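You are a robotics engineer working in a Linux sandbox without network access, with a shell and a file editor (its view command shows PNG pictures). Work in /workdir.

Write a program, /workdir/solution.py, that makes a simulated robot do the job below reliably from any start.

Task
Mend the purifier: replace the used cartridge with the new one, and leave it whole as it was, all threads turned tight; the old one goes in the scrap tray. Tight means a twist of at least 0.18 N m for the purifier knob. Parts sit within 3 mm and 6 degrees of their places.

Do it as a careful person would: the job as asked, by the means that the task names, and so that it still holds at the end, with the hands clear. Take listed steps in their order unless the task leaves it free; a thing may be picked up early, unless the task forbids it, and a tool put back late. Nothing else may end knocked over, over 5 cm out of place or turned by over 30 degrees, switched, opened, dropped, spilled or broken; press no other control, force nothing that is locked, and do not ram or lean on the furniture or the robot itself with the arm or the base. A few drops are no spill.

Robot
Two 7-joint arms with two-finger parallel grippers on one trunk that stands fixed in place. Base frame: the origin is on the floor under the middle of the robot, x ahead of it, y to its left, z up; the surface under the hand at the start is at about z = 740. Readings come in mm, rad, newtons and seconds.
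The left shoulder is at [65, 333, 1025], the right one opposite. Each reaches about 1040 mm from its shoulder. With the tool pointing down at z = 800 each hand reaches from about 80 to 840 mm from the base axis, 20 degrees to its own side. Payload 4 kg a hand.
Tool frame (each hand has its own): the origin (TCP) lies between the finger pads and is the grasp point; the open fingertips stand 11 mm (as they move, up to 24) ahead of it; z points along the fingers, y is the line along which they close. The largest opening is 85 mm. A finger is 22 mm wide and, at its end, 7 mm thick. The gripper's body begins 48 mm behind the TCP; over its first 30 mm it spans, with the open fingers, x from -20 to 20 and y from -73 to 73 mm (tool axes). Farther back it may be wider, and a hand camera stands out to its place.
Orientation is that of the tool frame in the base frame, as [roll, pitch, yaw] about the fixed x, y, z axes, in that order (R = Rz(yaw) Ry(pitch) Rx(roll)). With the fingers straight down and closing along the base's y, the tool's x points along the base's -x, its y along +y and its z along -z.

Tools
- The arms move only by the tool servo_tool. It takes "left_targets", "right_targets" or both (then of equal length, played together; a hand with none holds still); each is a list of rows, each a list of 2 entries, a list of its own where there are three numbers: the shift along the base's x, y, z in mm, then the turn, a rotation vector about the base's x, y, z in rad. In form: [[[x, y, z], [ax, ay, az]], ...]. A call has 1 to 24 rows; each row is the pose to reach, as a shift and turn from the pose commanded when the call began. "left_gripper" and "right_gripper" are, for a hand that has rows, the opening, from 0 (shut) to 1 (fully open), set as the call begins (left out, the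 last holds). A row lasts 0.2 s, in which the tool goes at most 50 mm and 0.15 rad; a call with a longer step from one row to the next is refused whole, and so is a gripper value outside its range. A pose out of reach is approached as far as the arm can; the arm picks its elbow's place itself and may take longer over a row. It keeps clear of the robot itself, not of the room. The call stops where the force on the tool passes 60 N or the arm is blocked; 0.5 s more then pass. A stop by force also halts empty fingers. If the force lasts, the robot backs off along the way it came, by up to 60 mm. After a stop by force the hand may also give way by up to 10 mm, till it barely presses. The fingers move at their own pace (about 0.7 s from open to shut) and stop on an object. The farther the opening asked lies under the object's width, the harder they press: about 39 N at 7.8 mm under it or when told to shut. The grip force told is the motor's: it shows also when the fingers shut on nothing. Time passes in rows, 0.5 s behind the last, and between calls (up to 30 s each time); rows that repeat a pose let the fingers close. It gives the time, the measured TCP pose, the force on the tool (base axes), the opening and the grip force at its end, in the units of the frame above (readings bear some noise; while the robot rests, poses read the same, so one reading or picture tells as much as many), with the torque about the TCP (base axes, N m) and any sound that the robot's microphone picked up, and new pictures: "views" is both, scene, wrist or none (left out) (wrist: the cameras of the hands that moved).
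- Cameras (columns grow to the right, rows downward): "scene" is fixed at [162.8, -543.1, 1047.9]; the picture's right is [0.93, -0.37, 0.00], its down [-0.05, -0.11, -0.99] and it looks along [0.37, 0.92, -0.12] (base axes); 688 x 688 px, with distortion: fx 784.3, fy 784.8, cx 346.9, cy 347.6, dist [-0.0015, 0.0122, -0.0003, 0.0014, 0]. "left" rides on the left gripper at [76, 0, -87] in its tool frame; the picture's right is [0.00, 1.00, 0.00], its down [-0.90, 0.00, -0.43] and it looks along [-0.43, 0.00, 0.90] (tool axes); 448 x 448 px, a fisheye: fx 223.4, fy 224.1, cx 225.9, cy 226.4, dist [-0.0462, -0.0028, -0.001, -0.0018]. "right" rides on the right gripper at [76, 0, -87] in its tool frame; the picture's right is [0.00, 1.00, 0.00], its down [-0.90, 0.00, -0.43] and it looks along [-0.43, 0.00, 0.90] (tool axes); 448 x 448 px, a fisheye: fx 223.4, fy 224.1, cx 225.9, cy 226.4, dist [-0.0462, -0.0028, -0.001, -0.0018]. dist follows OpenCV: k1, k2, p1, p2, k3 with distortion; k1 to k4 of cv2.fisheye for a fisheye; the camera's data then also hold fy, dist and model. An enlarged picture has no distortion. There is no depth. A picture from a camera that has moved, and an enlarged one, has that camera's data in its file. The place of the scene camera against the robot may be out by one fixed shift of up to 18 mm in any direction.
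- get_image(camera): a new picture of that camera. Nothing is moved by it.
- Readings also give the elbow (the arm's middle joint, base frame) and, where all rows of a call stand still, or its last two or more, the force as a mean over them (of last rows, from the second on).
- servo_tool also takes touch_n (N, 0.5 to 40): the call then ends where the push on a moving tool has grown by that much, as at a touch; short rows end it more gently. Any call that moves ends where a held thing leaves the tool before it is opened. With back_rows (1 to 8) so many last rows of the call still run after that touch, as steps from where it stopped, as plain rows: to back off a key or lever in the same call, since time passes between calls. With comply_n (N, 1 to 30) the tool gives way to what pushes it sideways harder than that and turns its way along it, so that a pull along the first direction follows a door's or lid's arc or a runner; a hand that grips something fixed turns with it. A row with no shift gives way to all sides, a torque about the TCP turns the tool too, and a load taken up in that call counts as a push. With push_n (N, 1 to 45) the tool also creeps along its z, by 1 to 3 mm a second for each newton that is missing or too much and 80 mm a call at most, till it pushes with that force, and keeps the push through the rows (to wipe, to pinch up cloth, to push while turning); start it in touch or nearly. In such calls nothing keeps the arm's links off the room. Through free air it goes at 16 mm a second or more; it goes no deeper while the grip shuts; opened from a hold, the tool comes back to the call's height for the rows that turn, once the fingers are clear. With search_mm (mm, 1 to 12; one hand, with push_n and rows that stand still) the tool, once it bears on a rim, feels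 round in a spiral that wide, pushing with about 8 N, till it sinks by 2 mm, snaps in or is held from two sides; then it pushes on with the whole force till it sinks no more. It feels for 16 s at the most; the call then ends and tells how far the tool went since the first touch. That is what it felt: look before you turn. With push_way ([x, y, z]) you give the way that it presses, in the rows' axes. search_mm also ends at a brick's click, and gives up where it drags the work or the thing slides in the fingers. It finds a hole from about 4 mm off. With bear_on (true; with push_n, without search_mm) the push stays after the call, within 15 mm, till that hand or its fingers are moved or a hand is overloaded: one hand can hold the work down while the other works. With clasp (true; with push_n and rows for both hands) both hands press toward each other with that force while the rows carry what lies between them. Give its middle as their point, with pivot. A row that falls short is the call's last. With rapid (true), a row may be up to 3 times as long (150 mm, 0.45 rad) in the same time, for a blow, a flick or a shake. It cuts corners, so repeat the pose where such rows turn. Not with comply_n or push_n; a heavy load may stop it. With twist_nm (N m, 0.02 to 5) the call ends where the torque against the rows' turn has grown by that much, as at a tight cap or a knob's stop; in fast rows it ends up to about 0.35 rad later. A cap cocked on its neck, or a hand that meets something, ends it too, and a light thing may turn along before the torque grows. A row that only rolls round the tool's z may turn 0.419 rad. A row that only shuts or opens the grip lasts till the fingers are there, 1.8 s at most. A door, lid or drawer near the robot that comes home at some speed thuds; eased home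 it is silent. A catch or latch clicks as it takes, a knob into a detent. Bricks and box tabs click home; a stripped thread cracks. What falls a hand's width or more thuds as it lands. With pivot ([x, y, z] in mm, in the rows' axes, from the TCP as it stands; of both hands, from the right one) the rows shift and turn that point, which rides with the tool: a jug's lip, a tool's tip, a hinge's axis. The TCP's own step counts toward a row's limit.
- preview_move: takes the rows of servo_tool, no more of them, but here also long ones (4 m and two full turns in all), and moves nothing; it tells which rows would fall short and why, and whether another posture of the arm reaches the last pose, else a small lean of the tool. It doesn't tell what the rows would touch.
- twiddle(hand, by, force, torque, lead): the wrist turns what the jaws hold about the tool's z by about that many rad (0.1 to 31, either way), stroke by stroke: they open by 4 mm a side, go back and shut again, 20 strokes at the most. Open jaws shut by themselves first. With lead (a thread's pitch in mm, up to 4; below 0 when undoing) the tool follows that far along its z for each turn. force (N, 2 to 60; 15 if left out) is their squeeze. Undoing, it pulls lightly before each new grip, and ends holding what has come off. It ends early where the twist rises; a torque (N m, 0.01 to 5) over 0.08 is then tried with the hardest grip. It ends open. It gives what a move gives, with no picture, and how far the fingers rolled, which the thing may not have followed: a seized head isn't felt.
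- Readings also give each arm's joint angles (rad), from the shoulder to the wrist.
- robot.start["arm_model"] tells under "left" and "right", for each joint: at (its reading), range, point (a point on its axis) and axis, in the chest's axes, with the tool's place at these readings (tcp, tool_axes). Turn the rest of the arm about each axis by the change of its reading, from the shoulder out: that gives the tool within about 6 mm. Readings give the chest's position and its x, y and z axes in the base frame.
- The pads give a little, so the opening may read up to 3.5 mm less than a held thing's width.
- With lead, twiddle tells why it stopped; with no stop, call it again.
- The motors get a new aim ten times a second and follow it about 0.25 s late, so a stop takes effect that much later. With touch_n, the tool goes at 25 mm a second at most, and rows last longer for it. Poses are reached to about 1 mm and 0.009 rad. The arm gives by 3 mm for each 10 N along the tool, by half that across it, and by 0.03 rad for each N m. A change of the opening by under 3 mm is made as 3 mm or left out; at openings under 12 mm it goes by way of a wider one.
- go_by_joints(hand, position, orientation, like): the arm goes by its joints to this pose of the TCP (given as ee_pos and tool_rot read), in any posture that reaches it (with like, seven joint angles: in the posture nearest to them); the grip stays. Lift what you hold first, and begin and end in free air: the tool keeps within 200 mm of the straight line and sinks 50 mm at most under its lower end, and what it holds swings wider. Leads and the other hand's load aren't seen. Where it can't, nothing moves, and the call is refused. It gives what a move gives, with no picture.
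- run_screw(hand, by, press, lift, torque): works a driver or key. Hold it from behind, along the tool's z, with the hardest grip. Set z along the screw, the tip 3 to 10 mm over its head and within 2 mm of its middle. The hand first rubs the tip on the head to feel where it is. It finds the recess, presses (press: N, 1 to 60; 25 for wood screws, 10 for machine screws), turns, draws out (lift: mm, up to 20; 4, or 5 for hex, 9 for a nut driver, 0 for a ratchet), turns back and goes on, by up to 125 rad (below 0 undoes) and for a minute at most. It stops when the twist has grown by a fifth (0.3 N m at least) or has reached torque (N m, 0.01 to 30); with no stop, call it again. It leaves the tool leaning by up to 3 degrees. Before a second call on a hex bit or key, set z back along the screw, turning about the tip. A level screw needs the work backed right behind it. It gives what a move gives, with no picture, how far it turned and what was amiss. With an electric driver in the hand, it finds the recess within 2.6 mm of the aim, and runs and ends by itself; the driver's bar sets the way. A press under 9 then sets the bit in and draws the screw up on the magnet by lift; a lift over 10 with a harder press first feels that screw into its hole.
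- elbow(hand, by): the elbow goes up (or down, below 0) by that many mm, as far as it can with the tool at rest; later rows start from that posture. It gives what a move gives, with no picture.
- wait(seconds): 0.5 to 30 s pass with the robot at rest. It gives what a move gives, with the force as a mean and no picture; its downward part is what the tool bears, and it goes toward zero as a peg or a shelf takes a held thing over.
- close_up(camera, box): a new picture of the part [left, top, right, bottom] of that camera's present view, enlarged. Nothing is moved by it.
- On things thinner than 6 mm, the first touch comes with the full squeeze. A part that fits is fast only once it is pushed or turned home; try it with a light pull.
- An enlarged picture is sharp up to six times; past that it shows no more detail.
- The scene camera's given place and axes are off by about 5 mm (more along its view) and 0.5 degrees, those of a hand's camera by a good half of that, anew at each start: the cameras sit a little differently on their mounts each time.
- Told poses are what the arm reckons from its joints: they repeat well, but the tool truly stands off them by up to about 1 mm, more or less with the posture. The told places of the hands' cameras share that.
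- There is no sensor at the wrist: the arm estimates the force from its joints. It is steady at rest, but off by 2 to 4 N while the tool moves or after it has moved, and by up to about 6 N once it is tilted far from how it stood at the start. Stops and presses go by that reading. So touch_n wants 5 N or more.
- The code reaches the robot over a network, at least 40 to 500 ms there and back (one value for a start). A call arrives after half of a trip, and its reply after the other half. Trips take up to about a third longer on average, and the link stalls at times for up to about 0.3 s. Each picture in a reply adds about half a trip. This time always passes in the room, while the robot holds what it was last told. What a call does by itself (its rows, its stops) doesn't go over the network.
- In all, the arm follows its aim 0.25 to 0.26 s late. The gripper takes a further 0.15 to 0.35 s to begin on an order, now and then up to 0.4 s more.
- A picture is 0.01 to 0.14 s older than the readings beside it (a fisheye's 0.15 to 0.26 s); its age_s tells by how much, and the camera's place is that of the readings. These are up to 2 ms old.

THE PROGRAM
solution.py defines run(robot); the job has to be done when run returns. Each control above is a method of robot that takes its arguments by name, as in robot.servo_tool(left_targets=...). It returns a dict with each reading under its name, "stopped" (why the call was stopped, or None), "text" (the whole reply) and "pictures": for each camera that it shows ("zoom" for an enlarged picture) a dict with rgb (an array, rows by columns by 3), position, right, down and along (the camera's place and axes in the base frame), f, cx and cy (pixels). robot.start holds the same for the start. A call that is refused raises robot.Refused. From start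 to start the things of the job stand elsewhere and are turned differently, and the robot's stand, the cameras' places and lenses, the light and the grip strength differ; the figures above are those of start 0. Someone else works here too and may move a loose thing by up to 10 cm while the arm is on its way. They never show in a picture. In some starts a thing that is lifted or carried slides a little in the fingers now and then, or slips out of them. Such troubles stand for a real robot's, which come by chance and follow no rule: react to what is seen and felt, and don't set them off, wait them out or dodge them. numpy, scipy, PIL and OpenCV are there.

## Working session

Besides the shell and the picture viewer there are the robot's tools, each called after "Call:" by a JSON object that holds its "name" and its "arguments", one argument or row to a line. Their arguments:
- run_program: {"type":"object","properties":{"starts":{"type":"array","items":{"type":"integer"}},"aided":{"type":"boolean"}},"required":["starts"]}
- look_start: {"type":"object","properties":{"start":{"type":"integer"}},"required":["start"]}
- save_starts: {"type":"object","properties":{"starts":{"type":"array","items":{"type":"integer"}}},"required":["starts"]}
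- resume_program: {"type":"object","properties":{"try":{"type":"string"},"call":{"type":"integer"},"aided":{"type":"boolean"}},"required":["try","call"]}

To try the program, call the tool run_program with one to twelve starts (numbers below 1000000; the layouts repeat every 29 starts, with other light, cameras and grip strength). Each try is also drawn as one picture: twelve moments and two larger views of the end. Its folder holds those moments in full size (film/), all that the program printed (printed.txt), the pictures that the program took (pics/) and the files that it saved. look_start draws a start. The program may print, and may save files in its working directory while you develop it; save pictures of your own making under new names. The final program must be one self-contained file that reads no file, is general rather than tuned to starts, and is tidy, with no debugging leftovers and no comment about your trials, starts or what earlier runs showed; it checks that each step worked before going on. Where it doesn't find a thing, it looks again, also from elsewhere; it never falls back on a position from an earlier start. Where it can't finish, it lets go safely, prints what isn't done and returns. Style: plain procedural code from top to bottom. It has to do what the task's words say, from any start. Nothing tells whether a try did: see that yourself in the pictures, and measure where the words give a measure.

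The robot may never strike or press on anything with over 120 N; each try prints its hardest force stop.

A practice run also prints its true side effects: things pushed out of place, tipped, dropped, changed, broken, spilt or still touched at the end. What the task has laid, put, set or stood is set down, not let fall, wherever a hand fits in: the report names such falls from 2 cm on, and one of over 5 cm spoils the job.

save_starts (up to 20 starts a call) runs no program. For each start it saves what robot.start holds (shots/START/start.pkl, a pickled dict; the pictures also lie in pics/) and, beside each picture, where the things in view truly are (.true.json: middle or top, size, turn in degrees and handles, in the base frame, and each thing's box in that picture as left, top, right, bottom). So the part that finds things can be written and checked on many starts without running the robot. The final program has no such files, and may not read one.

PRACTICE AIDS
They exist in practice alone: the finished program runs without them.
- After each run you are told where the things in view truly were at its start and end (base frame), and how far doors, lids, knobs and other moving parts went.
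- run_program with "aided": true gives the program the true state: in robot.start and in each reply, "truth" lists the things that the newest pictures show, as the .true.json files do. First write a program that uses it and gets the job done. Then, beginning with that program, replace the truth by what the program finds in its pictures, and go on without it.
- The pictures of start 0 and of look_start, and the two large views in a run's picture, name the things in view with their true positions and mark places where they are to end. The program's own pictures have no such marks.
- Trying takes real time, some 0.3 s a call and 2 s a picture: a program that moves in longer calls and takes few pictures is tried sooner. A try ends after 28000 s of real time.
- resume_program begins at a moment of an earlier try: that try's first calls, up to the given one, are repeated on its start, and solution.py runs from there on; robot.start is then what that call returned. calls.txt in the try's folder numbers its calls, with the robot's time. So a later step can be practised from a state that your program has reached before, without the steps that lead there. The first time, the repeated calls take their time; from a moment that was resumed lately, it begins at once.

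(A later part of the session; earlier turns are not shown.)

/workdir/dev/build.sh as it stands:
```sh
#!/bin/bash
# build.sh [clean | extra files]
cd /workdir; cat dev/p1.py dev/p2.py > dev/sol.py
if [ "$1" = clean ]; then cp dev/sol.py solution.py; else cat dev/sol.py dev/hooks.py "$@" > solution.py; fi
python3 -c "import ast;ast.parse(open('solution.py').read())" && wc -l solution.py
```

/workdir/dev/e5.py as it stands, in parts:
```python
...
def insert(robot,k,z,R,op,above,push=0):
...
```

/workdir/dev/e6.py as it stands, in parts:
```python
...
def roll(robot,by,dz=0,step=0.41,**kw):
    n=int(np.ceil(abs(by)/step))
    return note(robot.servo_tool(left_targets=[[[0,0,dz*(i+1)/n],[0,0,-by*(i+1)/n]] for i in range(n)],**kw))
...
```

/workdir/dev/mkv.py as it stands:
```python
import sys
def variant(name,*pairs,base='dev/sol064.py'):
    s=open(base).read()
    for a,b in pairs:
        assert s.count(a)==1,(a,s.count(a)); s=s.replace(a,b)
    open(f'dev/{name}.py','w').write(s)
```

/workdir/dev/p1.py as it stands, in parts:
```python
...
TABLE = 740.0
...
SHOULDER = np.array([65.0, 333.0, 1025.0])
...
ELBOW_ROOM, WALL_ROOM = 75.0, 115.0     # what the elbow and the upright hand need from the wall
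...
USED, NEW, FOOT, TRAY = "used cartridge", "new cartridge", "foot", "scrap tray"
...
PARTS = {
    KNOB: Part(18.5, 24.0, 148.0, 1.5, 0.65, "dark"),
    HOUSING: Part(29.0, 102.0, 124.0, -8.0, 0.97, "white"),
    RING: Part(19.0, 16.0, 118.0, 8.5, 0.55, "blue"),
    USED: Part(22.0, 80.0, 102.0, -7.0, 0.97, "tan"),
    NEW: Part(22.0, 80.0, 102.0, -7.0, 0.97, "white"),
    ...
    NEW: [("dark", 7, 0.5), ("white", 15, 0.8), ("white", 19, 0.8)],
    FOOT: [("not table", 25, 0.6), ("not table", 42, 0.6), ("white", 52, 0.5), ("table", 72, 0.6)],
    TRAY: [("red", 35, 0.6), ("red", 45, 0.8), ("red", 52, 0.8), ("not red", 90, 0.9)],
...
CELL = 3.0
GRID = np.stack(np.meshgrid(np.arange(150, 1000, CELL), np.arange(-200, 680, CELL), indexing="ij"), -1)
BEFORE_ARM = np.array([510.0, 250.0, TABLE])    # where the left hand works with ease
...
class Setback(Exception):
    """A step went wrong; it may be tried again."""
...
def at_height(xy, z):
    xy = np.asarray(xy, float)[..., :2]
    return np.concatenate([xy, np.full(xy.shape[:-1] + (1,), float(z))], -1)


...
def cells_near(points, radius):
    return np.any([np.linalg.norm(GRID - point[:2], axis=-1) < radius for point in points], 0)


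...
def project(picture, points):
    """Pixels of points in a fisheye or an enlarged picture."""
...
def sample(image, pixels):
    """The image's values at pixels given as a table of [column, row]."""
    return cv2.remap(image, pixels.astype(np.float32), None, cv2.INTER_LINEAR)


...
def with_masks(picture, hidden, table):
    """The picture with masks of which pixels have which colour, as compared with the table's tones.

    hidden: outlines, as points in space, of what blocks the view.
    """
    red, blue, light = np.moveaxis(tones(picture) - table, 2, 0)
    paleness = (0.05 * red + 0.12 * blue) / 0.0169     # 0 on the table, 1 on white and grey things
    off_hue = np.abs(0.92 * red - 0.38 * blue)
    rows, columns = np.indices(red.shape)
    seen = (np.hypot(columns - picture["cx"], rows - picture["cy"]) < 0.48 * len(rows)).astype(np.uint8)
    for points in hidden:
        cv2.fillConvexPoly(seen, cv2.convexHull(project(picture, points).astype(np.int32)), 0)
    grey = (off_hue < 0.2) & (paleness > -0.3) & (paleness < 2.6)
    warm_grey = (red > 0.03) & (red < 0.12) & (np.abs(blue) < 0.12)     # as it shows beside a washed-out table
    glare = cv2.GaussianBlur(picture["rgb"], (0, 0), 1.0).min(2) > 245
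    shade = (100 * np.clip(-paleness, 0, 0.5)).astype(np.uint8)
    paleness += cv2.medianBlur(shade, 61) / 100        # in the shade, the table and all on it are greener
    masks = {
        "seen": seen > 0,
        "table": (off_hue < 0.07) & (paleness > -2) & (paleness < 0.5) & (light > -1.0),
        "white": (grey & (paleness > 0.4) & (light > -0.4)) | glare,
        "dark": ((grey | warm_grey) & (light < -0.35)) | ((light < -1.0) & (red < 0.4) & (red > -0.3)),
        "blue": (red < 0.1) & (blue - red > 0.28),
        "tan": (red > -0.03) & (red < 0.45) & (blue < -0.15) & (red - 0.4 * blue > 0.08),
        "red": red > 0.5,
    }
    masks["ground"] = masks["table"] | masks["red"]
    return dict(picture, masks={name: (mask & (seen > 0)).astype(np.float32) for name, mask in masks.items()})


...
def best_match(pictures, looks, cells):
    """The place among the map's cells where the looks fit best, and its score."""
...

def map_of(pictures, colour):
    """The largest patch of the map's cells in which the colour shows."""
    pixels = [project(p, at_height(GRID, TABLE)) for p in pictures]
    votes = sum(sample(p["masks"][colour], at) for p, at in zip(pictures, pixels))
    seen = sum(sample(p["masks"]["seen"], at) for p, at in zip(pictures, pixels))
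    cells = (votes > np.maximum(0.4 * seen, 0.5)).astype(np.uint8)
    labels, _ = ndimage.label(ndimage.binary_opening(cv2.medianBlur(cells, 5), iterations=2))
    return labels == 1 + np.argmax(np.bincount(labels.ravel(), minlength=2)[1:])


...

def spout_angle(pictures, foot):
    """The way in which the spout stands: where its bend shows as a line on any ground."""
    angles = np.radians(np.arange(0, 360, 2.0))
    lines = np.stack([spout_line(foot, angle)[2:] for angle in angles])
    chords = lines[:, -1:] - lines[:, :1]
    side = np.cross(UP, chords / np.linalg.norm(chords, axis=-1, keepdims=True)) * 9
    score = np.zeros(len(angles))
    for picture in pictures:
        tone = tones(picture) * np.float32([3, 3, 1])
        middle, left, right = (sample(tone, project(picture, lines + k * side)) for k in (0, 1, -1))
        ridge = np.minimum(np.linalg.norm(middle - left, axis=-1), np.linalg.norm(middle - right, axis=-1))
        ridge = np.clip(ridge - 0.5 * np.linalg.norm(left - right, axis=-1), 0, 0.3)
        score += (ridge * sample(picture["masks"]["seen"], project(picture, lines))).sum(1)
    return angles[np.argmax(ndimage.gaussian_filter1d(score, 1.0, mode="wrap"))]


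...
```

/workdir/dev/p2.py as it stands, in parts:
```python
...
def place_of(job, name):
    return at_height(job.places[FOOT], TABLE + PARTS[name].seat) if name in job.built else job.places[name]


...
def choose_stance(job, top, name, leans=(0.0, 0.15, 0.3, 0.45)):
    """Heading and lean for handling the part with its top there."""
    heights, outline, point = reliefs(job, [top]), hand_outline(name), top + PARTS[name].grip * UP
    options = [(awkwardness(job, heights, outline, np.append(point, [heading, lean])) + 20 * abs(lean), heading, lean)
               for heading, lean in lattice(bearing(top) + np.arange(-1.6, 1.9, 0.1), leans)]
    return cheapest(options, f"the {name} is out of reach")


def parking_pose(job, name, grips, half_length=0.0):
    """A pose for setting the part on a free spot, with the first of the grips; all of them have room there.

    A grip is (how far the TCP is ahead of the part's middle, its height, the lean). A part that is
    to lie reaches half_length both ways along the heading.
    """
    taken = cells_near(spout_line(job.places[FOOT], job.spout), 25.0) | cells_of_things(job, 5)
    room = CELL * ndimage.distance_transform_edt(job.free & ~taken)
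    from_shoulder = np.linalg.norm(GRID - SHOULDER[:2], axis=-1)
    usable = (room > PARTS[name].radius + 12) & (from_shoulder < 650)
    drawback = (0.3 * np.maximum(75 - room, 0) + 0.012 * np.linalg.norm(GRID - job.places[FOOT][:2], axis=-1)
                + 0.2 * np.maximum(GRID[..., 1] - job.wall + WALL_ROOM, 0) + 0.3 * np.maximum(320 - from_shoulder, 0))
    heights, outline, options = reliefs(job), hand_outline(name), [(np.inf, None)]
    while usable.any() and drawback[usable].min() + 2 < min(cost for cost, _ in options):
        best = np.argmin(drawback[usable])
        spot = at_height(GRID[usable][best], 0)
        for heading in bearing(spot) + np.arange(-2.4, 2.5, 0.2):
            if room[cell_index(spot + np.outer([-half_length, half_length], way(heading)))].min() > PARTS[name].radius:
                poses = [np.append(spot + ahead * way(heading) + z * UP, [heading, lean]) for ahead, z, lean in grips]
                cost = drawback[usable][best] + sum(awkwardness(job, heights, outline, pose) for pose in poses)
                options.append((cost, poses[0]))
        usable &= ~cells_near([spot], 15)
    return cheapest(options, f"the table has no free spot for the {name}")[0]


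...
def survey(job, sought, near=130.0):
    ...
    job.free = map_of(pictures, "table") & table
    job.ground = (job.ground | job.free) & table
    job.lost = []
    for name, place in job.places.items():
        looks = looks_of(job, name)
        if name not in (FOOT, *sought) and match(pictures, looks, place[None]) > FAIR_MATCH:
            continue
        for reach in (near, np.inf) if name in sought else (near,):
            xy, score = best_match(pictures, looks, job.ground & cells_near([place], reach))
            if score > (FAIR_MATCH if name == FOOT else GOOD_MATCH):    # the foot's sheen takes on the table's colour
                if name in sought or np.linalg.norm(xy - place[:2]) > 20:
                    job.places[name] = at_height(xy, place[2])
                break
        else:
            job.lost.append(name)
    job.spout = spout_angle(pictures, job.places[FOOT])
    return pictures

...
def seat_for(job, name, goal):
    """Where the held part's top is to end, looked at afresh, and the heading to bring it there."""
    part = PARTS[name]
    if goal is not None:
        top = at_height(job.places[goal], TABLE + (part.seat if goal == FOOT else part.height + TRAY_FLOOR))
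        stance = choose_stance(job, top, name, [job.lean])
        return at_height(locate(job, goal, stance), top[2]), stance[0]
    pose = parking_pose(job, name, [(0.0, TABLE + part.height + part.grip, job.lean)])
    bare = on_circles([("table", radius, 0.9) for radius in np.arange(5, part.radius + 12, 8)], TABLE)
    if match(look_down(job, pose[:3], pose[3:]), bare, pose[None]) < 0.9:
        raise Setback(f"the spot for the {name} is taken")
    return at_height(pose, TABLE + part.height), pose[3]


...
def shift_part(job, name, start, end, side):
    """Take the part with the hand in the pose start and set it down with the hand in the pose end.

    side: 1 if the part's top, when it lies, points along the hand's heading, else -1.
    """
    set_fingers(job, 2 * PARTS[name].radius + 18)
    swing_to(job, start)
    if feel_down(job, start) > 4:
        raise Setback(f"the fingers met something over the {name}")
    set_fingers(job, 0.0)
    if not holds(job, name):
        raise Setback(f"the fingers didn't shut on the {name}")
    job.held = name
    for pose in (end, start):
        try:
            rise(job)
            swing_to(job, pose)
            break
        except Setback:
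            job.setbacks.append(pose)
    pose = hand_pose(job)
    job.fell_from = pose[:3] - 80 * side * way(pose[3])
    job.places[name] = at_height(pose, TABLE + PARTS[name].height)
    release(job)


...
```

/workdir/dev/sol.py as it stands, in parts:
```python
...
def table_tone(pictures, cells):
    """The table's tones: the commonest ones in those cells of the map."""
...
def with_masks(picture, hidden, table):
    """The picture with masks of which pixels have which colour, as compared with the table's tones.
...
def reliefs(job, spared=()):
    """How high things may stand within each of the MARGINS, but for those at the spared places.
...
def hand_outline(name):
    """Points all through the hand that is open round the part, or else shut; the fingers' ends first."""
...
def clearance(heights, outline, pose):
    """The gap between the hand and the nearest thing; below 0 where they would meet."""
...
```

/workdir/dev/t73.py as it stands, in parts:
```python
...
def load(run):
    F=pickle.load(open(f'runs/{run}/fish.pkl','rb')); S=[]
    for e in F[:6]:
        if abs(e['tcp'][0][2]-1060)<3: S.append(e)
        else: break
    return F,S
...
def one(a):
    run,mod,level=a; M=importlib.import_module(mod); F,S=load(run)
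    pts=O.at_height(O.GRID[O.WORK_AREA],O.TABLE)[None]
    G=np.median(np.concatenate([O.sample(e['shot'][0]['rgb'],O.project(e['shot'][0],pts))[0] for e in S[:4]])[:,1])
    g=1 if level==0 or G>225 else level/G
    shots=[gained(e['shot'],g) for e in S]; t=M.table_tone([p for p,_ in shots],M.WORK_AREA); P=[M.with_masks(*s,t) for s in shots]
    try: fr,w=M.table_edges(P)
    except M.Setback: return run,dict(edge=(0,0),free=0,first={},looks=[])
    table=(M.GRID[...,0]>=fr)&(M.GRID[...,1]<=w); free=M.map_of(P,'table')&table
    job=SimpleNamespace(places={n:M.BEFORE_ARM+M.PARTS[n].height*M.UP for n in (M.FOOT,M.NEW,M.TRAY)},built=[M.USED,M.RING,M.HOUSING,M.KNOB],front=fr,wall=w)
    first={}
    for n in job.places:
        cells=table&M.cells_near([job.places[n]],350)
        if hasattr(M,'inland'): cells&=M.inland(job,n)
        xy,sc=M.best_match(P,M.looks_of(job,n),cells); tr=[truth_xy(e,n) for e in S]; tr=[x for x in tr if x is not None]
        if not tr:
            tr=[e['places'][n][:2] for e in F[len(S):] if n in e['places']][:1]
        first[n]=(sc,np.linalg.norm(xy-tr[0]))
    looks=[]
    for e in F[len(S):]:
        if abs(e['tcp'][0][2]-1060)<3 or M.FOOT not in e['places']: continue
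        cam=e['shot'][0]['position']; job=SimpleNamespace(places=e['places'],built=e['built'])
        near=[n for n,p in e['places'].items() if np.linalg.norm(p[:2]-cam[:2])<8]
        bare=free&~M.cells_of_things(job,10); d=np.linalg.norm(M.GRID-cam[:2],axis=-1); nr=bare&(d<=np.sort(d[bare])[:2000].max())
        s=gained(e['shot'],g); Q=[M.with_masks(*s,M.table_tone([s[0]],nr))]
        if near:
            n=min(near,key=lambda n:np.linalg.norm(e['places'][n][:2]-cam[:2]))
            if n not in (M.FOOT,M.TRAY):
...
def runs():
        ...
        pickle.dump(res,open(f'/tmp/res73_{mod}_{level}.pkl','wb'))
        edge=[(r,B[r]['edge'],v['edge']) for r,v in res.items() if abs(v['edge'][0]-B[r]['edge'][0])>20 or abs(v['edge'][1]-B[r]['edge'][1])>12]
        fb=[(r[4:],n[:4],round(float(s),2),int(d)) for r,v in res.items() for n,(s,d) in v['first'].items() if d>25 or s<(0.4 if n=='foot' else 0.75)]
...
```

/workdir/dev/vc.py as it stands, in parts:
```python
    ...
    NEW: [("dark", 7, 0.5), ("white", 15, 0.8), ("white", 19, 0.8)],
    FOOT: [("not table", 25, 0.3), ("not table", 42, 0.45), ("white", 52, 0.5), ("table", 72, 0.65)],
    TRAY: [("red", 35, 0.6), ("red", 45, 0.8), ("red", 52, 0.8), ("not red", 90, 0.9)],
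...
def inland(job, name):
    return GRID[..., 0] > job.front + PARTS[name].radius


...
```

```bash
cd /workdir; cp dev/p1.py dev/p1.bak064; cp dev/p2.py dev/p2.bak064; python3 - <<'E'
s=open('dev/p1.py').read()
def rep(a,b):
    global s
    assert s.count(a)==1,a; s=s.replace(a,b)
rep('FOOT: [("not table", 25, 0.6), ("not table", 42, 0.6), ("white", 52, 0.5), ("table", 72, 0.6)]','FOOT: [("not table", 25, 0.3), ("not table", 42, 0.45), ("white", 52, 0.5), ("table", 72, 0.65)]')
rep('(paleness < 0.5) & (light > -1.0),','(paleness < 0.5) & (light > -1.0) & ~glare,')
rep('''    masks["ground"] = masks["table"] | masks["red"]
''','''    masks["ground"] = masks["table"] | masks["red"]
    masks["top"] = masks["ground"] | masks["white"]     # the table even where it is washed out, but not the floor
''')
a=s.index('def map_of'); b=s.index('def spout_angle')
s=s[:a]+'''def votes(pictures, colour):
    """In how many of the pictures each of the map's cells shows the colour."""
    return sum(sample(picture["masks"][colour], project(picture, at_height(GRID, TABLE))) for picture in pictures)


def map_of(pictures, colour):
    """The largest patch of the map's cells in which the colour shows."""
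    cells = (votes(pictures, colour) > np.maximum(0.4 * votes(pictures, "seen"), 0.5)).astype(np.uint8)
    labels, _ = ndimage.label(ndimage.binary_opening(cv2.medianBlur(cells, 5), iterations=2))
    return labels == 1 + np.argmax(np.bincount(labels.ravel(), minlength=2)[1:])


def table_edges(pictures):
    """The x of the table's front edge and the y of the wall at its left.

    Shadows on the wall can look green, so the inner estimates of it count most.
    """
    x, y = GRID[:, 0, 0], GRID[0, :, 1]
    top, seen = (votes(pictures, colour)[:, (y > 0) & (y < 450)].sum(1) for colour in ("top", "seen"))
    front = x[np.argmax(ndimage.gaussian_filter1d(top / np.maximum(seen, 30), 2.0, order=1)[x < BEFORE_ARM[0]])] + CELL
    ground = map_of(pictures, "ground")
    ends = np.where(ground, y, -np.inf).max(1)[(x > front + 20) & (x < front + 400)]
    ends = ends[ends > SHOULDER[1] + WALL_ROOM]
    if len(ends) < 20:
        raise Setback("the table doesn't show")
    return front, np.percentile(ends, 25)


'''+s[b:]
open('dev/p1.py','w').write(s)
s=open('dev/p2.py').read()
rep('''            xy, score = best_match(pictures, looks, job.ground & cells_near([place], reach))
''','''            cells = job.ground & cells_near([place], reach) & (GRID[..., 0] > job.front + 0.8 * PARTS[name].radius)
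            xy, score = best_match(pictures, looks, cells)
''')
open('dev/p2.py','w').write(s)
s=open('dev/t73.py').read()
rep("        if hasattr(M,'inland'): cells&=M.inland(job,n)","        if mod!='sol064': cells&=M.GRID[...,0]>fr+0.8*M.PARTS[n].radius")
rep("    looks=[]\n","""    looks=[]
    if level:
        e=[e for e in F[len(S):] if set(e['places'])=={M.FOOT,M.NEW,M.TRAY}][-1]
        if run!='064_start230':
          J=SimpleNamespace(places=dict(e['places']),built=list(job.built),front=fr,wall=w,free=free,held=None,setbacks=[],spout=M.spout_angle(P,e['places'][M.FOOT]))
          try:
            for n in (M.KNOB,M.HOUSING,M.RING):
                J.held=None; st=M.choose_stance(J,M.place_of(J,n),n); J.built.remove(n); J.held=n
                p=M.parking_pose(J,n,[(0.0,M.TABLE+M.PARTS[n].height+M.PARTS[n].grip,st[1])]); J.places[n]=M.at_height(p,M.TABLE+M.PARTS[n].height)
            J.held=M.USED; M.choose_stance(J,M.at_height(J.places[M.TRAY],M.TABLE+84),M.USED,[0.0]); J.held=None; M.choose_stance(J,J.places[M.NEW],M.NEW)
            looks.append(('plan',0,1,0))
          except M.Setback as x: looks.append(('plan',0,0,0)); print(run,x)
""")
rep("v['edge'][1]-B[r]['edge'][1])>12]","v['edge'][1]-B[r]['edge'][1])>15]")
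rep("if abs(v['edge'][0]-B[r]['edge'][0])>20 or","if (abs(v['edge'][0]-B[r]['edge'][0])>20 and not 300<B[r]['edge'][0]<320) or")
open('dev/t73.py','w').write(s)
E
dev/build.sh; time python3 dev/t73.py sol 0,235,260 | cut -c1-700
```

```text
1336 solution.py
== sol level 0: 40 runs; free ratio pct [0.99 0.99 1.   1.01] edge off 0 first bad 0
  edge []
  first []
  bare: 3/120 bad, p5 0.55; foot: 6/46 bad, p5 0.55; foot housing: 2/133 bad, p5 0.95; foot knob: 20/135 bad, p5 0.09; foot new cartridge: 2/78 bad, p5 0.66; foot seal ring: 4/113 bad, p5 1.04; foot used cartridge: 0/41 bad, p5 1.04; housing: 0/81 bad, p5 1.04; knob: 0/87 bad, p5 1.05; new cartridge: 0/42 bad, p5 1.04; scrap tray: 0/129 bad, p5 1.05; seal ring: 0/85 bad, p5 1.05; used cartridge: 0/54 bad, p5 1.05
  bad [('foot knob', '044_start112', 69, 0.1, 39), ('foot knob', '044_start112', 132, 0.09, 47), ('foot knob', '058_start230', 427, 0.16, 48), ('foot knob', '058_start230', 445, 0.17, 43), ('foot knob', '058_start230', 493, 0.06, 48), ('foot knob', '058_start230', 592, 0.03, 29), ('foot knob', '059_start1010', 13, 1.04, 17), ('foot knob', '059_start1010', 97, 0.02, 17), ('foot knob', '059_start1010', 137, 0.02, 28), ('foot knob', '059_start1010', 177, 0.02, 34), ('foot knob', '064_start230', 26, 0.18, 40), ('foot knob', '064_start230', 28, 0.09, 31), ('foot knob', '064_start230', 39, 0.34, 39), ('foot knob', '064_start230', 59, 0.32, 34), ('foot knob', '064_start230', 61, 0.1, 34), ('foot kn
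== sol level 235: 40 runs; free ratio pct [0.3  0.71 0.93 1.  ] edge off 0 first bad 0
  edge []
  first []
  bare: 14/120 bad, p5 -0.50; foot: 7/46 bad, p5 0.53; foot housing: 9/133 bad, p5 0.84; foot knob: 20/135 bad, p5 0.09; foot new cartridge: 2/78 bad, p5 0.65; foot seal ring: 4/113 bad, p5 1.04; foot used cartridge: 0/41 bad, p5 1.04; housing: 1/81 bad, p5 1.02; knob: 0/87 bad, p5 1.04; new cartridge: 0/42 bad, p5 1.03; plan: 0/39 bad, p5 1.00; scrap tray: 0/129 bad, p5 1.05; seal ring: 0/85 bad, p5 1.05; used cartridge: 0/54 bad, p5 1.05
== sol level 260: 40 runs; free ratio pct [0.39 0.65 0.89 1.06] edge off 0 first bad 0
  edge []
  first []
  bare: 45/120 bad, p5 -0.50; foot: 6/46 bad, p5 0.52; foot housing: 10/133 bad, p5 0.77; foot knob: 20/135 bad, p5 0.08; foot new cartridge: 2/78 bad, p5 0.68; foot seal ring: 4/113 bad, p5 0.96; foot used cartridge: 0/41 bad, p5 1.03; housing: 2/81 bad, p5 0.72; knob: 1/87 bad, p5 0.78; new cartridge: 0/42 bad, p5 0.91; plan: 0/39 bad, p5 1.00; scrap tray: 0/129 bad, p5 1.05; seal ring: 2/85 bad, p5 0.99; used cartridge: 0/54 bad, p5 1.05
real	3m2.826s
user	5m50.221s
sys	0m4.271s
```

```bash
cd /workdir; python3 - <<'E'
s=open('dev/p2.py').read()
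def rep(a,b):
    global s
    assert s.count(a)==1,a; s=s.replace(a,b)
rep('''0.3 * np.maximum(320 - from_shoulder, 0))
''','''0.3 * np.maximum(320 - from_shoulder, 0)
                + 8 * sum(cells_near([pose], 50) for pose in job.setbacks))
''')
rep('''        raise Setback(f"the spot for the {name} is taken")
''','''        job.setbacks.append(pose)
        raise Setback(f"the spot for the {name} doesn't look free")
''')
open('dev/p2.py','w').write(s)
E
dev/build.sh; awk 'length>120{print FILENAME": "FNR}' dev/p1.py dev/p2.py; grep -nE 'raised|fit ' runs/064_start1038/log.txt | grep -B3 -A3 raised | cut -c1-250; echo; grep -nE 'raised|fit |SHIFTED|LYING|TOP' runs/064_start1045/log.txt | cut -c1-250 | sed -n '12,90p'
```

```text
1338 solution.py
227:181  520.1   fit seal ring  [-0.36  0.36  1.35  0.  ] share 1.00 at [377.67 148.89 856.65] err (array([ 0.67,  0.89, -1.35]), 0)
233:184  523.1   fit housing  [-0.3  -0.    0.57  0.  ] share 0.78 at [495.86 232.51 841.43] err (array([ 0.86,  0.51, -0.57]), 0)
237:187  530.3   fit housing held [-6.89 -4.33 -8.12 -0.04] share 0.16 at [490.72 239.03 850.8 ] err (array([ 52.72, -45.97,   8.8 ]), 0)
238:187  530.3 see_between_fingers raised Setback the housing doesn't show between the fingers
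239:187  530.3 bring raised Setback the housing doesn't show between the fingers
240:187  530.3 bring raised Setback the housing doesn't show between the fingers
256:205  552.0   fit housing  [-0.28  0.43  0.31  0.  ] share 0.82 at [438.27 286.   841.69] err (array([ 0.27,  1.  , -0.31]), 0)
261:208  554.4   fit housing  [-0.29  0.5   0.28  0.  ] share 0.80 at [438.36 285.88 841.72] err (array([ 0.36,  0.88, -0.28]), 0)
265:211  561.5   fit housing held [ 0.26  0.76  0.21 -0.  ] share 0.91 at [438.14 285.84 841.5 ] err (array([ 0.14,  0.84, -0.5 ]), 0)

66: 62  318.8   fit knob  [-0.5   1.38 -1.85  0.  ] share 1.00 at [418.02 192.1  765.85] err (array([1.02, 0.1 , 1.85]), 0)
72: 65  321.4   fit housing  [-0.31 -1.56  0.27  0.  ] share 0.91 at [417.01  50.18 863.73] err (array([ 1.01,  0.18, -0.27]), 0)
76: 68  327.3   fit housing held [ 0.29 -0.46 -0.18 -0.01] share 0.81 at [416.85  50.86 863.58] err (array([ 0.85,  0.86, -0.42]), 0)
84: 75  337.4   fit housing held [-0.1  -0.33 -0.21 -0.01] share 0.87 at [272.71  49.21 999.11] err (array([ 1.71,  0.21, -0.89]), 0)
88: 77  341.0 bring raised Setback the housing slipped out of the fingers
89: 77  341.0 bring raised Setback the housing slipped out of the fingers
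108: 98  363.9   fit housing  [ 0.74  5.62 -6.86  0.  ] share 0.22 at [251.8  164.53 848.86] err (array([ 2.8 , 15.53, 41.86]), 90)
112:102  367.0   fit housing  [ 3.45  4.35 -7.74  0.  ] share 0.27 at [248.59 164.36 849.74] err (array([-0.41, 15.36, 42.74]), 90)
113:102  367.0 locate raised Setback the housing doesn't show where it was
118:106  371.2   fit housing  [-5.36 -9.72  3.64  0.  ] share 0.20 at [408.31  47.86 860.36] err (array([ 159.31, -101.14,   53.36]), 90)
121:109  373.1   fit housing  [-7.39 -8.09 10.59  0.  ] share 0.23 at [405.49  41.53 853.41] err (array([ 156.49, -107.47,   46.41]), 90)
124:112  375.1   fit housing  [-5.08 -9.32  9.47  0.  ] share 0.24 at [405.17  41.44 854.53] err (array([ 156.17, -107.56,   47.53]), 90)
125:112  375.1 locate raised Setback the housing doesn't show where it was
126:112  375.1 LYING housing [244.87 147.88 769.  ] -64 1.00 {'name': 'purifier housing', 'centre': [249.0, 149.0, 769.0], 'size': [58.0, 58.0, 102.0], 'yaw': -151.0, 'tilt': 90, 'foot_top_z': [731.0, 807.0]}
130:115  380.1 LYING housing [250.7  147.48 769.  ] -63 1.03 {'name': 'purifier housing', 'centre': [249.0, 149.0, 769.0], 'size': [58.0, 58.0, 102.0], 'yaw': -151.0, 'tilt': 90, 'foot_top_z': [731.0, 807.0]}
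131:116  380.1 TOP toward 117
151:134  432.9 SHIFTED housing [250.7  147.48 777.    -1.11  -0.25] [273.    76.   777.     1.31  -0.25]
166:150  451.3 locate raised Setback the housing doesn't show where it was
172:155  454.8   fit housing  [-6.56 -7.39  2.27  0.  ] share 0.24 at [407.51  45.19 861.73] err (array([132.51, -28.81,  52.73]), 90)
175:158  456.8   fit housing  [-6.51 -6.23  6.51  0.  ] share 0.20 at [410.64  37.08 857.49] err (array([135.64, -36.92,  48.49]), 90)
176:158  456.8 locate raised Setback the housing doesn't show where it was
177:158  456.8 LYING housing [271.82  64.4  769.  ] 77 1.03 {'name': 'purifier housing', 'centre': [275.0, 74.0, 769.0], 'size': [58.0, 58.0, 102.0], 'yaw': -15.0, 'tilt': 90, 'foot_top_z': [729.0, 809.0]}
181:161  463.6 LYING housing [276.33  75.23 769.  ] 76 1.05 {'name': 'purifier housing', 'centre': [275.0, 74.0, 769.0], 'size': [58.0, 58.0, 102.0], 'yaw': -15.0, 'tilt': 90, 'foot_top_z': [729.0, 809.0]}
182:162  463.6 TOP toward 256
203:181  518.5 SHIFTED housing [276.33  75.23 777.    -1.82   0.  ] [279.    76.   777.     1.32   0.  ]
220:200  538.6   fit housing  [-1.93  5.69 -7.97  0.  ] share 0.22 at [286.36  91.68 849.97] err (array([ 5.36, 14.68, 41.97]), 90)
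223:203  540.4   fit housing  [-3.01  5.15 -6.14  0.  ] share 0.21 at [283.02  92.76 848.14] err (array([ 2.02, 15.76, 40.14]), 90)
224:203  540.4 locate raised Setback the housing doesn't show where it was
230:208  544.7   fit housing  [10.2  -7.97 -1.48  0.  ] share 0.41 at [416.89  50.92 865.48] err (array([135.89, -26.08,  57.48]), 90)
233:211  546.6   fit housing  [-7.25 -5.44  8.33  0.  ] share 0.22 at [404.19  43.26 855.67] err (array([123.19, -33.74,  47.67]), 90)
234:211  546.6 locate raised Setback the housing doesn't show where it was
235:211  546.6 LYING housing [279.16  68.43 769.  ] 74 1.03 {'name': 'purifier housing', 'centre': [281.0, 77.0, 769.0], 'size': [58.0, 58.0, 102.0], 'yaw': 165.0, 'tilt': 90, 'foot_top_z': [730.0, 808.0]}
238:213  550.2 LYING housing [282.54  77.63 769.  ] 76 1.05 {'name': 'purifier housing', 'centre': [281.0, 77.0, 769.0], 'size': [58.0, 58.0, 102.0], 'yaw': 165.0, 'tilt': 90, 'foot_top_z': [730.0, 808.0]}
239:214  550.2 TOP toward 76
260:233  607.2 SHIFTED housing [274.61  46.43 777.    -1.82   0.  ] [281.14 110.16 777.     1.32   0.  ]
275:250  625.5   fit housing  [ 3.46  3.53 -9.8   0.  ] share 0.19 at [310.73  88.08 851.8 ] err (array([40.73,  8.08, 43.8 ]), 90)
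280:255  628.9   fit housing  [-1.9  -6.04 -7.08  0.  ] share 0.24 at [269.09  67.68 849.08] err (array([ -0.91, -12.32,  41.08]), 90)
281:255  628.9 locate raised Setback the housing doesn't show where it was
285:258  631.6   fit housing  [-8.08 -9.27 11.32  0.  ] share 0.22 at [405.72  40.79 852.68] err (array([135.72, -39.21,  44.68]), 90)
288:261  633.5   fit housing  [10.85 -9.96 -4.78  0.  ] share 0.34 at [416.53  50.42 868.78] err (array([146.53, -29.58,  60.78]), 90)
291:264  635.5   fit housing  [ 8.82 -9.77 -8.8   0.  ] share 0.24 at [414.81  49.95 872.8 ] err (array([144.81, -30.05,  64.8 ]), 90)
292:264  635.5 locate raised Setback the housing doesn't show where it was
293:264  635.5 LYING housing [269.49  74.61 769.  ] 75 1.02 {'name': 'purifier housing', 'centre': [270.0, 80.0, 769.0], 'size': [58.0, 58.0, 102.0], 'yaw': -15.0, 'tilt': 90, 'foot_top_z': [730.0, 808.0]}
296:266  639.4 LYING housing [271.87  80.54 769.  ] 75 1.05 {'name': 'purifier housing', 'centre': [270.0, 80.0, 769.0], 'size': [58.0, 58.0, 102.0], 'yaw': -15.0, 'tilt': 90, 'foot_top_z': [730.0, 808.0]}
297:267  639.4 TOP toward 255
320:288  695.6 SHIFTED housing [262.76  45.72 777.    -1.83  -0.68] [381.   283.   827.     0.84   0.84]
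337:307  715.4   fit housing  [-0.5   0.26  0.44  0.  ] share 0.98 at [388.59 292.   841.56] err (array([ 1.59,  0.  , -0.44]), 0)
342:310  717.5   fit housing  [-0.47  0.53  0.62  0.  ] share 0.96 at [388.36 292.07 841.38] err (array([ 1.36,  0.07, -0.62]), 0)
346:313  724.8   fit housing held [-0.34 -0.55  0.66 -0.01] share 0.90 at [388.04 292.7  841.64] err (array([ 1.04,  0.7 , -0.36]), 0)
354:320  736.7   fit housing held [-0.83 -0.56  0.77 -0.01] share 0.88 at [275.35  58.34 998.44] err (array([ 1.35, -0.66, -0.56]), 1)
366:330  754.6   fit housing  [-0.33 -0.42  0.79  0.  ] share 0.94 at [275.85  57.39 841.21] err (array([ 0.85, -0.61, -0.79]), 0)
372:333  759.6   fit seal ring  [-0.05  0.62  0.07  0.  ] share 0.97 at [417.19  50.17 857.93] err (array([ 1.19,  0.17, -0.07]), 0)
376:336  765.0   fit seal ring held [ 0.11 -0.42 -0.11 -0.  ] share 0.81 at [416.8   50.53 857.91] err (array([ 0.8 ,  0.53, -0.09]), 0)
383:342  773.1   fit seal ring held [-0.37  0.02  0.44 -0.  ] share 0.93 at [552.18   0.65 916.46] err (array([ 1.18,  0.65, -0.54]), 0)
395:352  792.6   fit seal ring  [-0.36  0.47  0.83  0.  ] share 1.00 at [552.4    0.94 755.17] err (array([ 1.4 , -0.06, -0.83]), 0)
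401:355  795.2   fit used cartridge  [-0.44  0.97 -0.03  0.  ] share 0.65 at [417.16  50.3  842.03] err (array([1.16, 0.3 , 0.03]), 0)
405:358  802.1   fit used cartridge held [ 0.25  0.17 -0.6  -0.01] share 0.77 at [417.33  50.27 842.39] err (array([1.33, 0.27, 0.39]), 0)
415:365  812.6   fit used cartridge held [-0.22  0.12 -0.48 -0.01] share 0.95 at [519.15 377.14 977.18] err (array([1.15, 1.14, 0.18]), 0)
427:375  831.8   fit used cartridge  [-0.64  0.52 -0.15  0.  ] share 0.94 at [520.11 377.42 824.15] err (array([1.11, 0.42, 0.15]), 0)
436:380  835.9   fit new cartridge  [-0.21  0.33 -0.3   0.  ] share 0.92 at [565.23 280.96 820.3 ] err (array([1.23, 0.96, 0.3 ]), 0)
440:383  843.6   fit new cartridge held [-6.33 -0.72  9.41 -0.16] share 0.24 at [558.68 282.08 810.39] err (array([69.68, 25.08, -9.61]), 0)
441:383  843.6 see_between_fingers raised Setback the new cartridge doesn't show between the fingers
442:383  843.6 bring raised Setback the new cartridge doesn't show between the fingers
443:383  843.6 bring raised Setback the new cartridge doesn't show between the fingers
462:404  866.9   fit new cartridge  [-0.35 -0.1  -0.    0.  ] share 0.93 at [490.45 257.3  820.  ] err (array([1.45, 0.3 , 0.  ]), 0)
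467:407  869.2   fit new cartridge  [-0.29 -0.08 -0.27  0.  ] share 0.92 at [490.4  257.49 820.27] err (array([1.4 , 0.49, 0.27]), 0)
471:410  876.9   fit new cartridge held [-0.57 -1.39  0.5  -0.  ] share 0.87 at [490.27 257.97 820.1 ] err (array([1.27, 0.97, 0.1 ]), 0)
478:415  884.4   fit foot  [ 0.43 -2.2   0.28  0.  ] share 0.82 at [417.51  50.17 761.72] err (array([ -15.49,    5.17, -113.28]), 0)
481:417  886.5   fit new cartridge held [-0.95 -0.01  4.48 -0.01] share 0.85 at [417.14  49.29 971.52] err (array([ 1.14,  0.29, -0.48]), 0)
495:429  905.6   fit new cartridge  [-0.5   0.25  0.26  0.  ] share 1.00 at [417.34  50.18 841.74] err (array([ 1.34,  0.18, -0.26]), 0)
501:432  908.4   fit seal ring  [-1.28  0.4   0.63  0.  ] share 1.00 at [552.39   0.85 755.37] err (array([ 1.39, -0.15, -0.63]), 0)
506:436  919.6   fit seal ring held [-0.83 -0.45  0.67 -0.  ] share 0.89 at [552.19   1.14 755.62] err (array([ 1.19,  0.14, -0.38]), 0)
513:441  926.3   fit foot  [-0.11 -0.07 -0.03  0.  ] share 0.85 at [417.51  50.36 762.03] err (array([ -15.49,    5.36, -112.97]), 0)
516:443  928.4   fit seal ring held [-1.21 -0.34  0.92  0.01] share 0.90 at [417.76  49.62 915.08] err (array([ 0.76,  0.62, -0.92]), 0)
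530:455  944.3   fit seal ring  [-0.47  0.68  0.66  0.  ] share 1.00 at [417.47  50.11 857.34] err (array([ 1.47,  0.11, -0.66]), 0)
536:458  949.1   fit housing  [-0.46 -0.36  0.61  0.  ] share 0.94 at [275.78  57.36 841.39] err (array([ 0.78, -0.64, -0.61]), 0)
540:461  955.9   fit housing held [-0.26 -0.67  0.67 -0.01] share 0.89 at [275.83  57.52 841.64] err (array([ 0.83, -0.48, -0.36]), 0)
547:466  965.0   fit foot  [-0.66  0.85  0.24  0.  ] share 0.82 at [417.58  49.94 761.76] err (array([ -15.42,    4.94, -113.24]), 0)
550:468  967.1   fit housing held [-0.19 -0.26  0.87 -0.01] share 0.93 at [417.76  49.57 998.13] err (array([ 0.76,  0.57, -0.87]), 1)
```

```bash
cd /workdir; python3 - <<'E'
import glob,re,numpy as np
for f in sorted(glob.glob('runs/05[89]*/log.txt')+glob.glob('runs/064*/log.txt')):
    t=open(f).read(); m=re.search(r'front ([0-9.]+) wall ([0-9.]+)',t)
    if not m: continue
    fr=float(m[1]); P=re.findall(r'PARK ([a-z ]+) \[ *([-0-9.]+) +([-0-9.]+)',t)
    print(f[5:-8],int(fr),[(n[:4],int(float(x)-fr),int(float(y))) for n,x,y in P[:6]])
print()
# slips: where let go, where found
for f in sorted(glob.glob('runs/0[3-6]*/log.txt')):
    L=open(f).read().split('\n'); m=re.search(r'front ([0-9.]+) wall ([0-9.]+)','\n'.join(L))
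    for i,l in enumerate(L):
        if 'bring raised' in l and 'slipped' in l and 'bring raised' not in L[i-1]:
            name=re.search(r'the (.*) slipped',l)[1]
            p=[re.search(r'\[([-0-9., ]+)\] \[[-0-9., ]+\] F',x) for x in L[max(i-6,0):i]]; p=[eval(x[1]) for x in p if x]
            c=[re.search(r"LYING.*'centre': \[([^\]]*)\]",x) for x in L[i:i+70]]; c=[eval(x[1]) for x in c if x]
            if p and c: print(f[5:-8],name,np.round(p[-1]),'->',c[0],'dist',int(np.linalg.norm(np.subtract(p[-1],c[0])[:2])),'front',m and m[1])
E
```

```text
058_start1009 315 [('knob', 72, 292), ('hous', 198, 193), ('seal', 255, 67)]
058_start230 396 [('knob', 105, 184), ('hous', 147, 304), ('seal', 72, 397), ('seal', 72, 454), ('seal', 147, 487), ('seal', 126, 427)]
059_start1003 351 [('knob', 153, 250), ('hous', 276, 184), ('seal', 72, 307)]
059_start1010 318 [('knob', 72, 217), ('knob', 69, 253), ('knob', 228, 87), ('knob', 57, 232), ('knob', 72, 238), ('knob', 198, 19)]
059_start1025 351 [('knob', 99, 115), ('hous', 138, 217), ('seal', 126, 22)]
059_start1038 312 [('knob', 72, 292)]
059_start1049 348 [('knob', 267, 328), ('hous', 303, 133), ('seal', 48, 145)]
059_start210 351 [('knob', 84, 235), ('hous', 345, 187), ('seal', 72, 97)]
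059_start211 402 [('knob', 72, 115), ('hous', 114, 13), ('seal', 75, 211), ('knob', 78, 196), ('knob', 78, 61)]
059_start219 351 [('knob', 261, 208), ('knob', 72, 109), ('hous', 129, 190), ('seal', 342, 181)]
064_start1038 201 [('knob', 183, 292), ('hous', 294, 232), ('seal', 360, 112)]
064_start1039 201 [('knob', 177, 217), ('hous', 342, 7), ('seal', 354, 145)]
064_start1043 249 [('knob', 174, 157), ('hous', 387, 310), ('seal', 150, 253)]
064_start1045 201 [('knob', 216, 193), ('hous', 72, 49), ('hous', 72, 76), ('hous', 78, 76), ('hous', 80, 110), ('hous', 180, 283)]
064_start1046 201 [('knob', 102, 85), ('hous', 300, 217), ('seal', 165, 220), ('seal', 378, 139)]
064_start1048 351 [('knob', 186, 103), ('hous', 306, 244), ('seal', 192, 199), ('seal', 114, 169)]
064_start211 405 [('knob', 72, 82), ('hous', 84, 181), ('seal', 126, 4)]
064_start230 396 []

040_start30 new cartridge [564. 280. 937.] -> (568.0, 209.0, 762.0) dist 71 front 312.0
044_start112 knob [429. 232. 849.] -> (414.0, 248.0, 758.0) dist 21 front 315.0
048_start211 new cartridge [708. 234. 936.] -> (743.0, 331.0, 762.0) dist 103 front 402.0
058_start230 seal ring [469. 398. 925.] -> (545.0, 518.0, 759.0) dist 142 front 396.0
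058_start230 seal ring [462. 391. 925.] -> (545.0, 518.0, 759.0) dist 151 front 396.0
058_start230 knob [501. 185. 926.] -> (542.0, 223.0, 752.0) dist 56 front 396.0
059_start1010 knob [342. 198. 925.] -> (396.0, 261.0, 758.0) dist 83 front 318.0
059_start1038 knob [384. 293. 925.] -> (325.0, 482.0, 758.0) dist 198 front 312.0
059_start211 knob [475. 114. 926.] -> (478.0, 206.0, 758.0) dist 92 front 402.0
064_start1045 housing [272.  48. 961.] -> (249.0, 149.0, 769.0) dist 103 front 201.0
```

```bash
cd /workdir; cat > /tmp/v.py <<'E'
import sys; sys.path.insert(0,'/workdir/dev')
from mkv import variant
for n,w,d in (('vd',0.08,170),('ve',0.12,150)):
    variant(n,("                + 8 * sum(cells_near","                + %s * np.maximum(job.front + %s - GRID[..., 0], 0) + 8 * sum(cells_near"%(w,d)),base='dev/sol.py')
E
python3 /tmp/v.py; cat > dev/t76.py <<'E'
import sys; sys.path.insert(0,'dev')
from t73 import *
def four(run):
    F,S=load(run); out=[]
    for mod in sys.argv[1:]:
        M=importlib.import_module(mod)
        shots=[e['shot'] for e in S]; t=M.table_tone([p for p,_ in shots],M.WORK_AREA); P=[M.with_masks(*s,t) for s in shots]
        fr,w=M.table_edges(P); free=M.map_of(P,'table')&(M.GRID[...,0]>=fr)&(M.GRID[...,1]<=w)
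        e=[e for e in F[len(S):] if set(e['places'])=={M.FOOT,M.NEW,M.TRAY}][0]
        J=SimpleNamespace(places=dict(e['places']),built=[M.USED,M.RING,M.HOUSING,M.KNOB],front=fr,wall=w,free=free,held=None,setbacks=[],spout=M.spout_angle(P,e['places'][M.FOOT]))
        row=[]
        for n in (M.KNOB,M.HOUSING,M.RING):
            J.held=None; st=M.choose_stance(J,M.place_of(J,n),n) if n!=M.KNOB else [0,0.0]; J.built.remove(n); J.held=n
            p=M.parking_pose(J,n,[(0.0,M.TABLE+M.PARTS[n].height+M.PARTS[n].grip,st[1])]); J.places[n]=M.at_height(p,M.TABLE+M.PARTS[n].height)
        J.held=None
        for n in (M.RING,M.HOUSING,M.KNOB,M.NEW):
            top=J.places[n]; st=M.choose_stance(J,top,n); g=M.clearance(M.reliefs(J,[top]),M.hand_outline(n),np.append(top+M.PARTS[n].grip*M.UP,st))
            row.append((top[0]-fr,g,st[1]))
        out.append(row)
    return run,fr,np.array(out)
if __name__=='__main__':
    cv2.setNumThreads(1); R=[r for r in runs() if r!='064_start230']
    with Pool(2) as P: res=P.map(four,R,1)
    for run,fr,o in res: print(run[4:].ljust(10),int(fr),' || '.join(' '.join('%3d/%2d'%(a,g) for a,g,l in r[:3])+' n%2d'%r[3][1] for r in o))
    A=np.array([o for _,_,o in res]); print('near edge <100',(A[:,:,:3,0]<100).sum((0,2)),'<130',(A[:,:,:3,0]<130).sum((0,2)),'gap<14',(A[...,1]<14).sum((0,2)),'gap<8',(A[...,1]<8).sum((0,2)),'leans',(A[...,2]>0).sum((0,2)))
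E
time python3 dev/t76.py sol vd ve
```

```text
start40    399 315/20  87/73  72/20 n22 ||  81/20  99/43 315/20 n22 ||  81/20  99/43 315/20 n22
start43    399  72/20 291/43  84/20 n14 ||  96/20 267/27 306/20 n14 ||  99/20 267/27 306/20 n14
start47    396 309/20 168/51 105/20 n52 || 108/20 309/26 168/20 n23 || 255/20 309/26 153/20 n23
start48    309 255/20 309/28  99/20 n31 || 267/16 255/73 309/20 n23 || 267/16 255/73 309/20 n23
start49    306 345/20  69/31 309/14 n52 || 345/20 321/27 309/14 n22 || 345/20 321/27 309/14 n22
start51    345 327/20 207/51  81/20 n52 || 123/20 261/73 171/14 n22 || 123/20 261/73 171/14 n22
start55    309 327/20 231/51 123/20 n49 || 138/20 267/23 219/20 n49 || 327/20 231/51 150/14 n49
start75    348  72/20 297/73 162/20 n37 || 171/20 297/73 171/20 n37 || 192/20 297/73 162/20 n37
start81    300 267/14  90/51 225/20 n22 || 123/20 267/47 225/20 n22 || 135/20 267/47 225/20 n22
start85    402 123/20 126/73  99/14 n11 || 141/20 129/51 150/20 n11 || 141/20 129/51 150/20 n11
start101   399  69/20 294/43  84/20 n14 ||  87/20 270/27 294/20 n14 ||  87/20 270/27 294/20 n14
start102   306 315/20 291/47 318/14 n52 || 315/20 291/47 318/14 n52 || 315/20 291/47 318/14 n52
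start103   351  84/20 285/51  78/20 n14 || 126/20 351/44 264/13 n14 || 339/20 150/43 264/20 n14
start104   351  72/20 279/51 150/20 n37 || 171/20 180/51 279/20 n50 || 195/20 279/51 150/20 n37
start105   396  72/14 180/51 105/20 n52 || 108/20 249/27 165/13 n52 || 297/20 234/26 150/13 n52
start106   306 261/20 318/28 102/20 n33 || 270/14 261/73 318/20 n23 || 270/14 261/73 318/20 n23
start107   309 342/20 315/28 306/14 n19 || 342/20 315/28 306/14 n19 || 342/20 315/28 306/14 n19
start108   348 156/20 288/28 159/20 n22 || 156/20 165/73 243/14 n22 || 156/20 288/28 159/20 n22
start109   354  72/20 246/41 144/20 n22 || 117/20 261/73 171/14 n22 || 114/20 246/41 150/14 n22
start110   303 264/14 222/73  87/20 n22 || 132/16 264/47 234/20 n22 || 132/16 264/47 234/20 n22
start111   312 246/20 216/28  78/20 n22 || 279/14 246/62 243/20 n22 || 279/14 246/62 243/20 n22
start112   309 174/20 294/28  81/20 n52 || 252/20 294/28 180/20 n52 || 198/20 294/28 162/17 n52
start210   351 162/20  81/73 342/20 n22 || 351/20 171/73 342/20 n22 || 351/20 150/41 342/20 n22
start1009  309 261/20 201/26  81/20 n22 || 126/20 252/47 210/20 n22 || 129/20 252/47 210/20 n22
start230   399 120/20 123/73  96/14 n14 || 138/20 126/51 147/20 n14 || 138/20 132/28 150/20 n14
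start1003  351  72/20 279/73 159/20 n37 || 171/20 279/73 171/20 n37 || 159/20 279/73 159/20 n37
start1010  309 243/20 246/26  81/20 n22 || 282/14 243/47 246/20 n22 || 282/14 243/47 246/20 n22
start1025  354  72/20 126/73 102/14 n50 ||  90/20 144/28 141/20 n50 || 357/16 144/28 141/20 n50
start1049  351 204/14 273/27 264/20 n48 || 204/14 273/27 264/20 n48 || 204/14 273/27 264/20 n48
start210   351  72/20 135/41 342/20 n22 || 339/20 171/73 342/20 n22 || 339/20 153/41 342/20 n22
start219   351 105/20 267/51  75/20 n14 ||  75/20 126/43 282/20 n14 ||  75/20 141/43 282/20 n14
start1032  351  72/20 276/73 147/20 n47 || 321/20 189/51 276/17 n41 || 180/20 276/73 150/20 n47
start1038  201 369/20 306/26 186/20 n22 || 369/20 306/26 186/20 n22 || 369/20 306/26 186/20 n22
start1039  201 351/20 339/47 183/20 n22 || 351/20 339/47 183/20 n22 || 351/20 339/47 183/20 n22
start1043  252 384/20 204/49 174/14 n22 || 384/20 204/49 174/14 n22 || 384/20 204/49 174/14 n22
start1045  201 348/20  78/73 222/20 n22 || 180/20 348/28 222/20 n22 || 180/20 348/28 222/20 n22
start1046  201 381/16 177/43 105/20 n19 || 303/14 381/23 177/20 n14 || 303/14 381/23 177/20 n14
start1048  351 180/20 294/43 177/20 n23 || 180/20 294/43 177/20 n23 || 180/20 294/43 177/20 n23
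start211   405 132/12  81/31  87/14 n30 || 309/20  93/31 120/20 n30 ||  96/20 207/27 120/ 8 n30
near edge <100 [32  7  6] <130 [44 18 11] gap<14 [2 3 3] gap<8 [0 0 0] leans [ 9 11 10]
real	1m58.486s
user	3m41.506s
sys	0m1.914s
```

```bash
cd /workdir; python3 - <<'E'
s=open('dev/p2.py').read()
a=s.index("    drawback = (0.3 * np.maximum(75"); b=s.index("    heights, outline, options = reliefs(job), hand_outline(name), [(np.inf, None)]")
s=s[:a]+'''    # A good spot is clear of things, the shoulder, the wall and the edge, over which a part that slips could roll.
    shortfalls = [75 - room, 320 - from_shoulder, GRID[..., 1] - job.wall + WALL_ROOM, job.front + 170 - GRID[..., 0]]
    drawback = (np.maximum(np.dstack(shortfalls), 0) @ [0.3, 0.3, 0.2, 0.08]
                + 0.012 * np.linalg.norm(GRID - job.places[FOOT][:2], axis=-1)
                + 8 * sum(cells_near([pose], 50) for pose in job.setbacks))
'''+s[b:]
open('dev/p2.py','w').write(s)
E
dev/build.sh; awk 'length>120{print FILENAME": "FNR}' dev/p1.py dev/p2.py
```

```text
1340 solution.py
```

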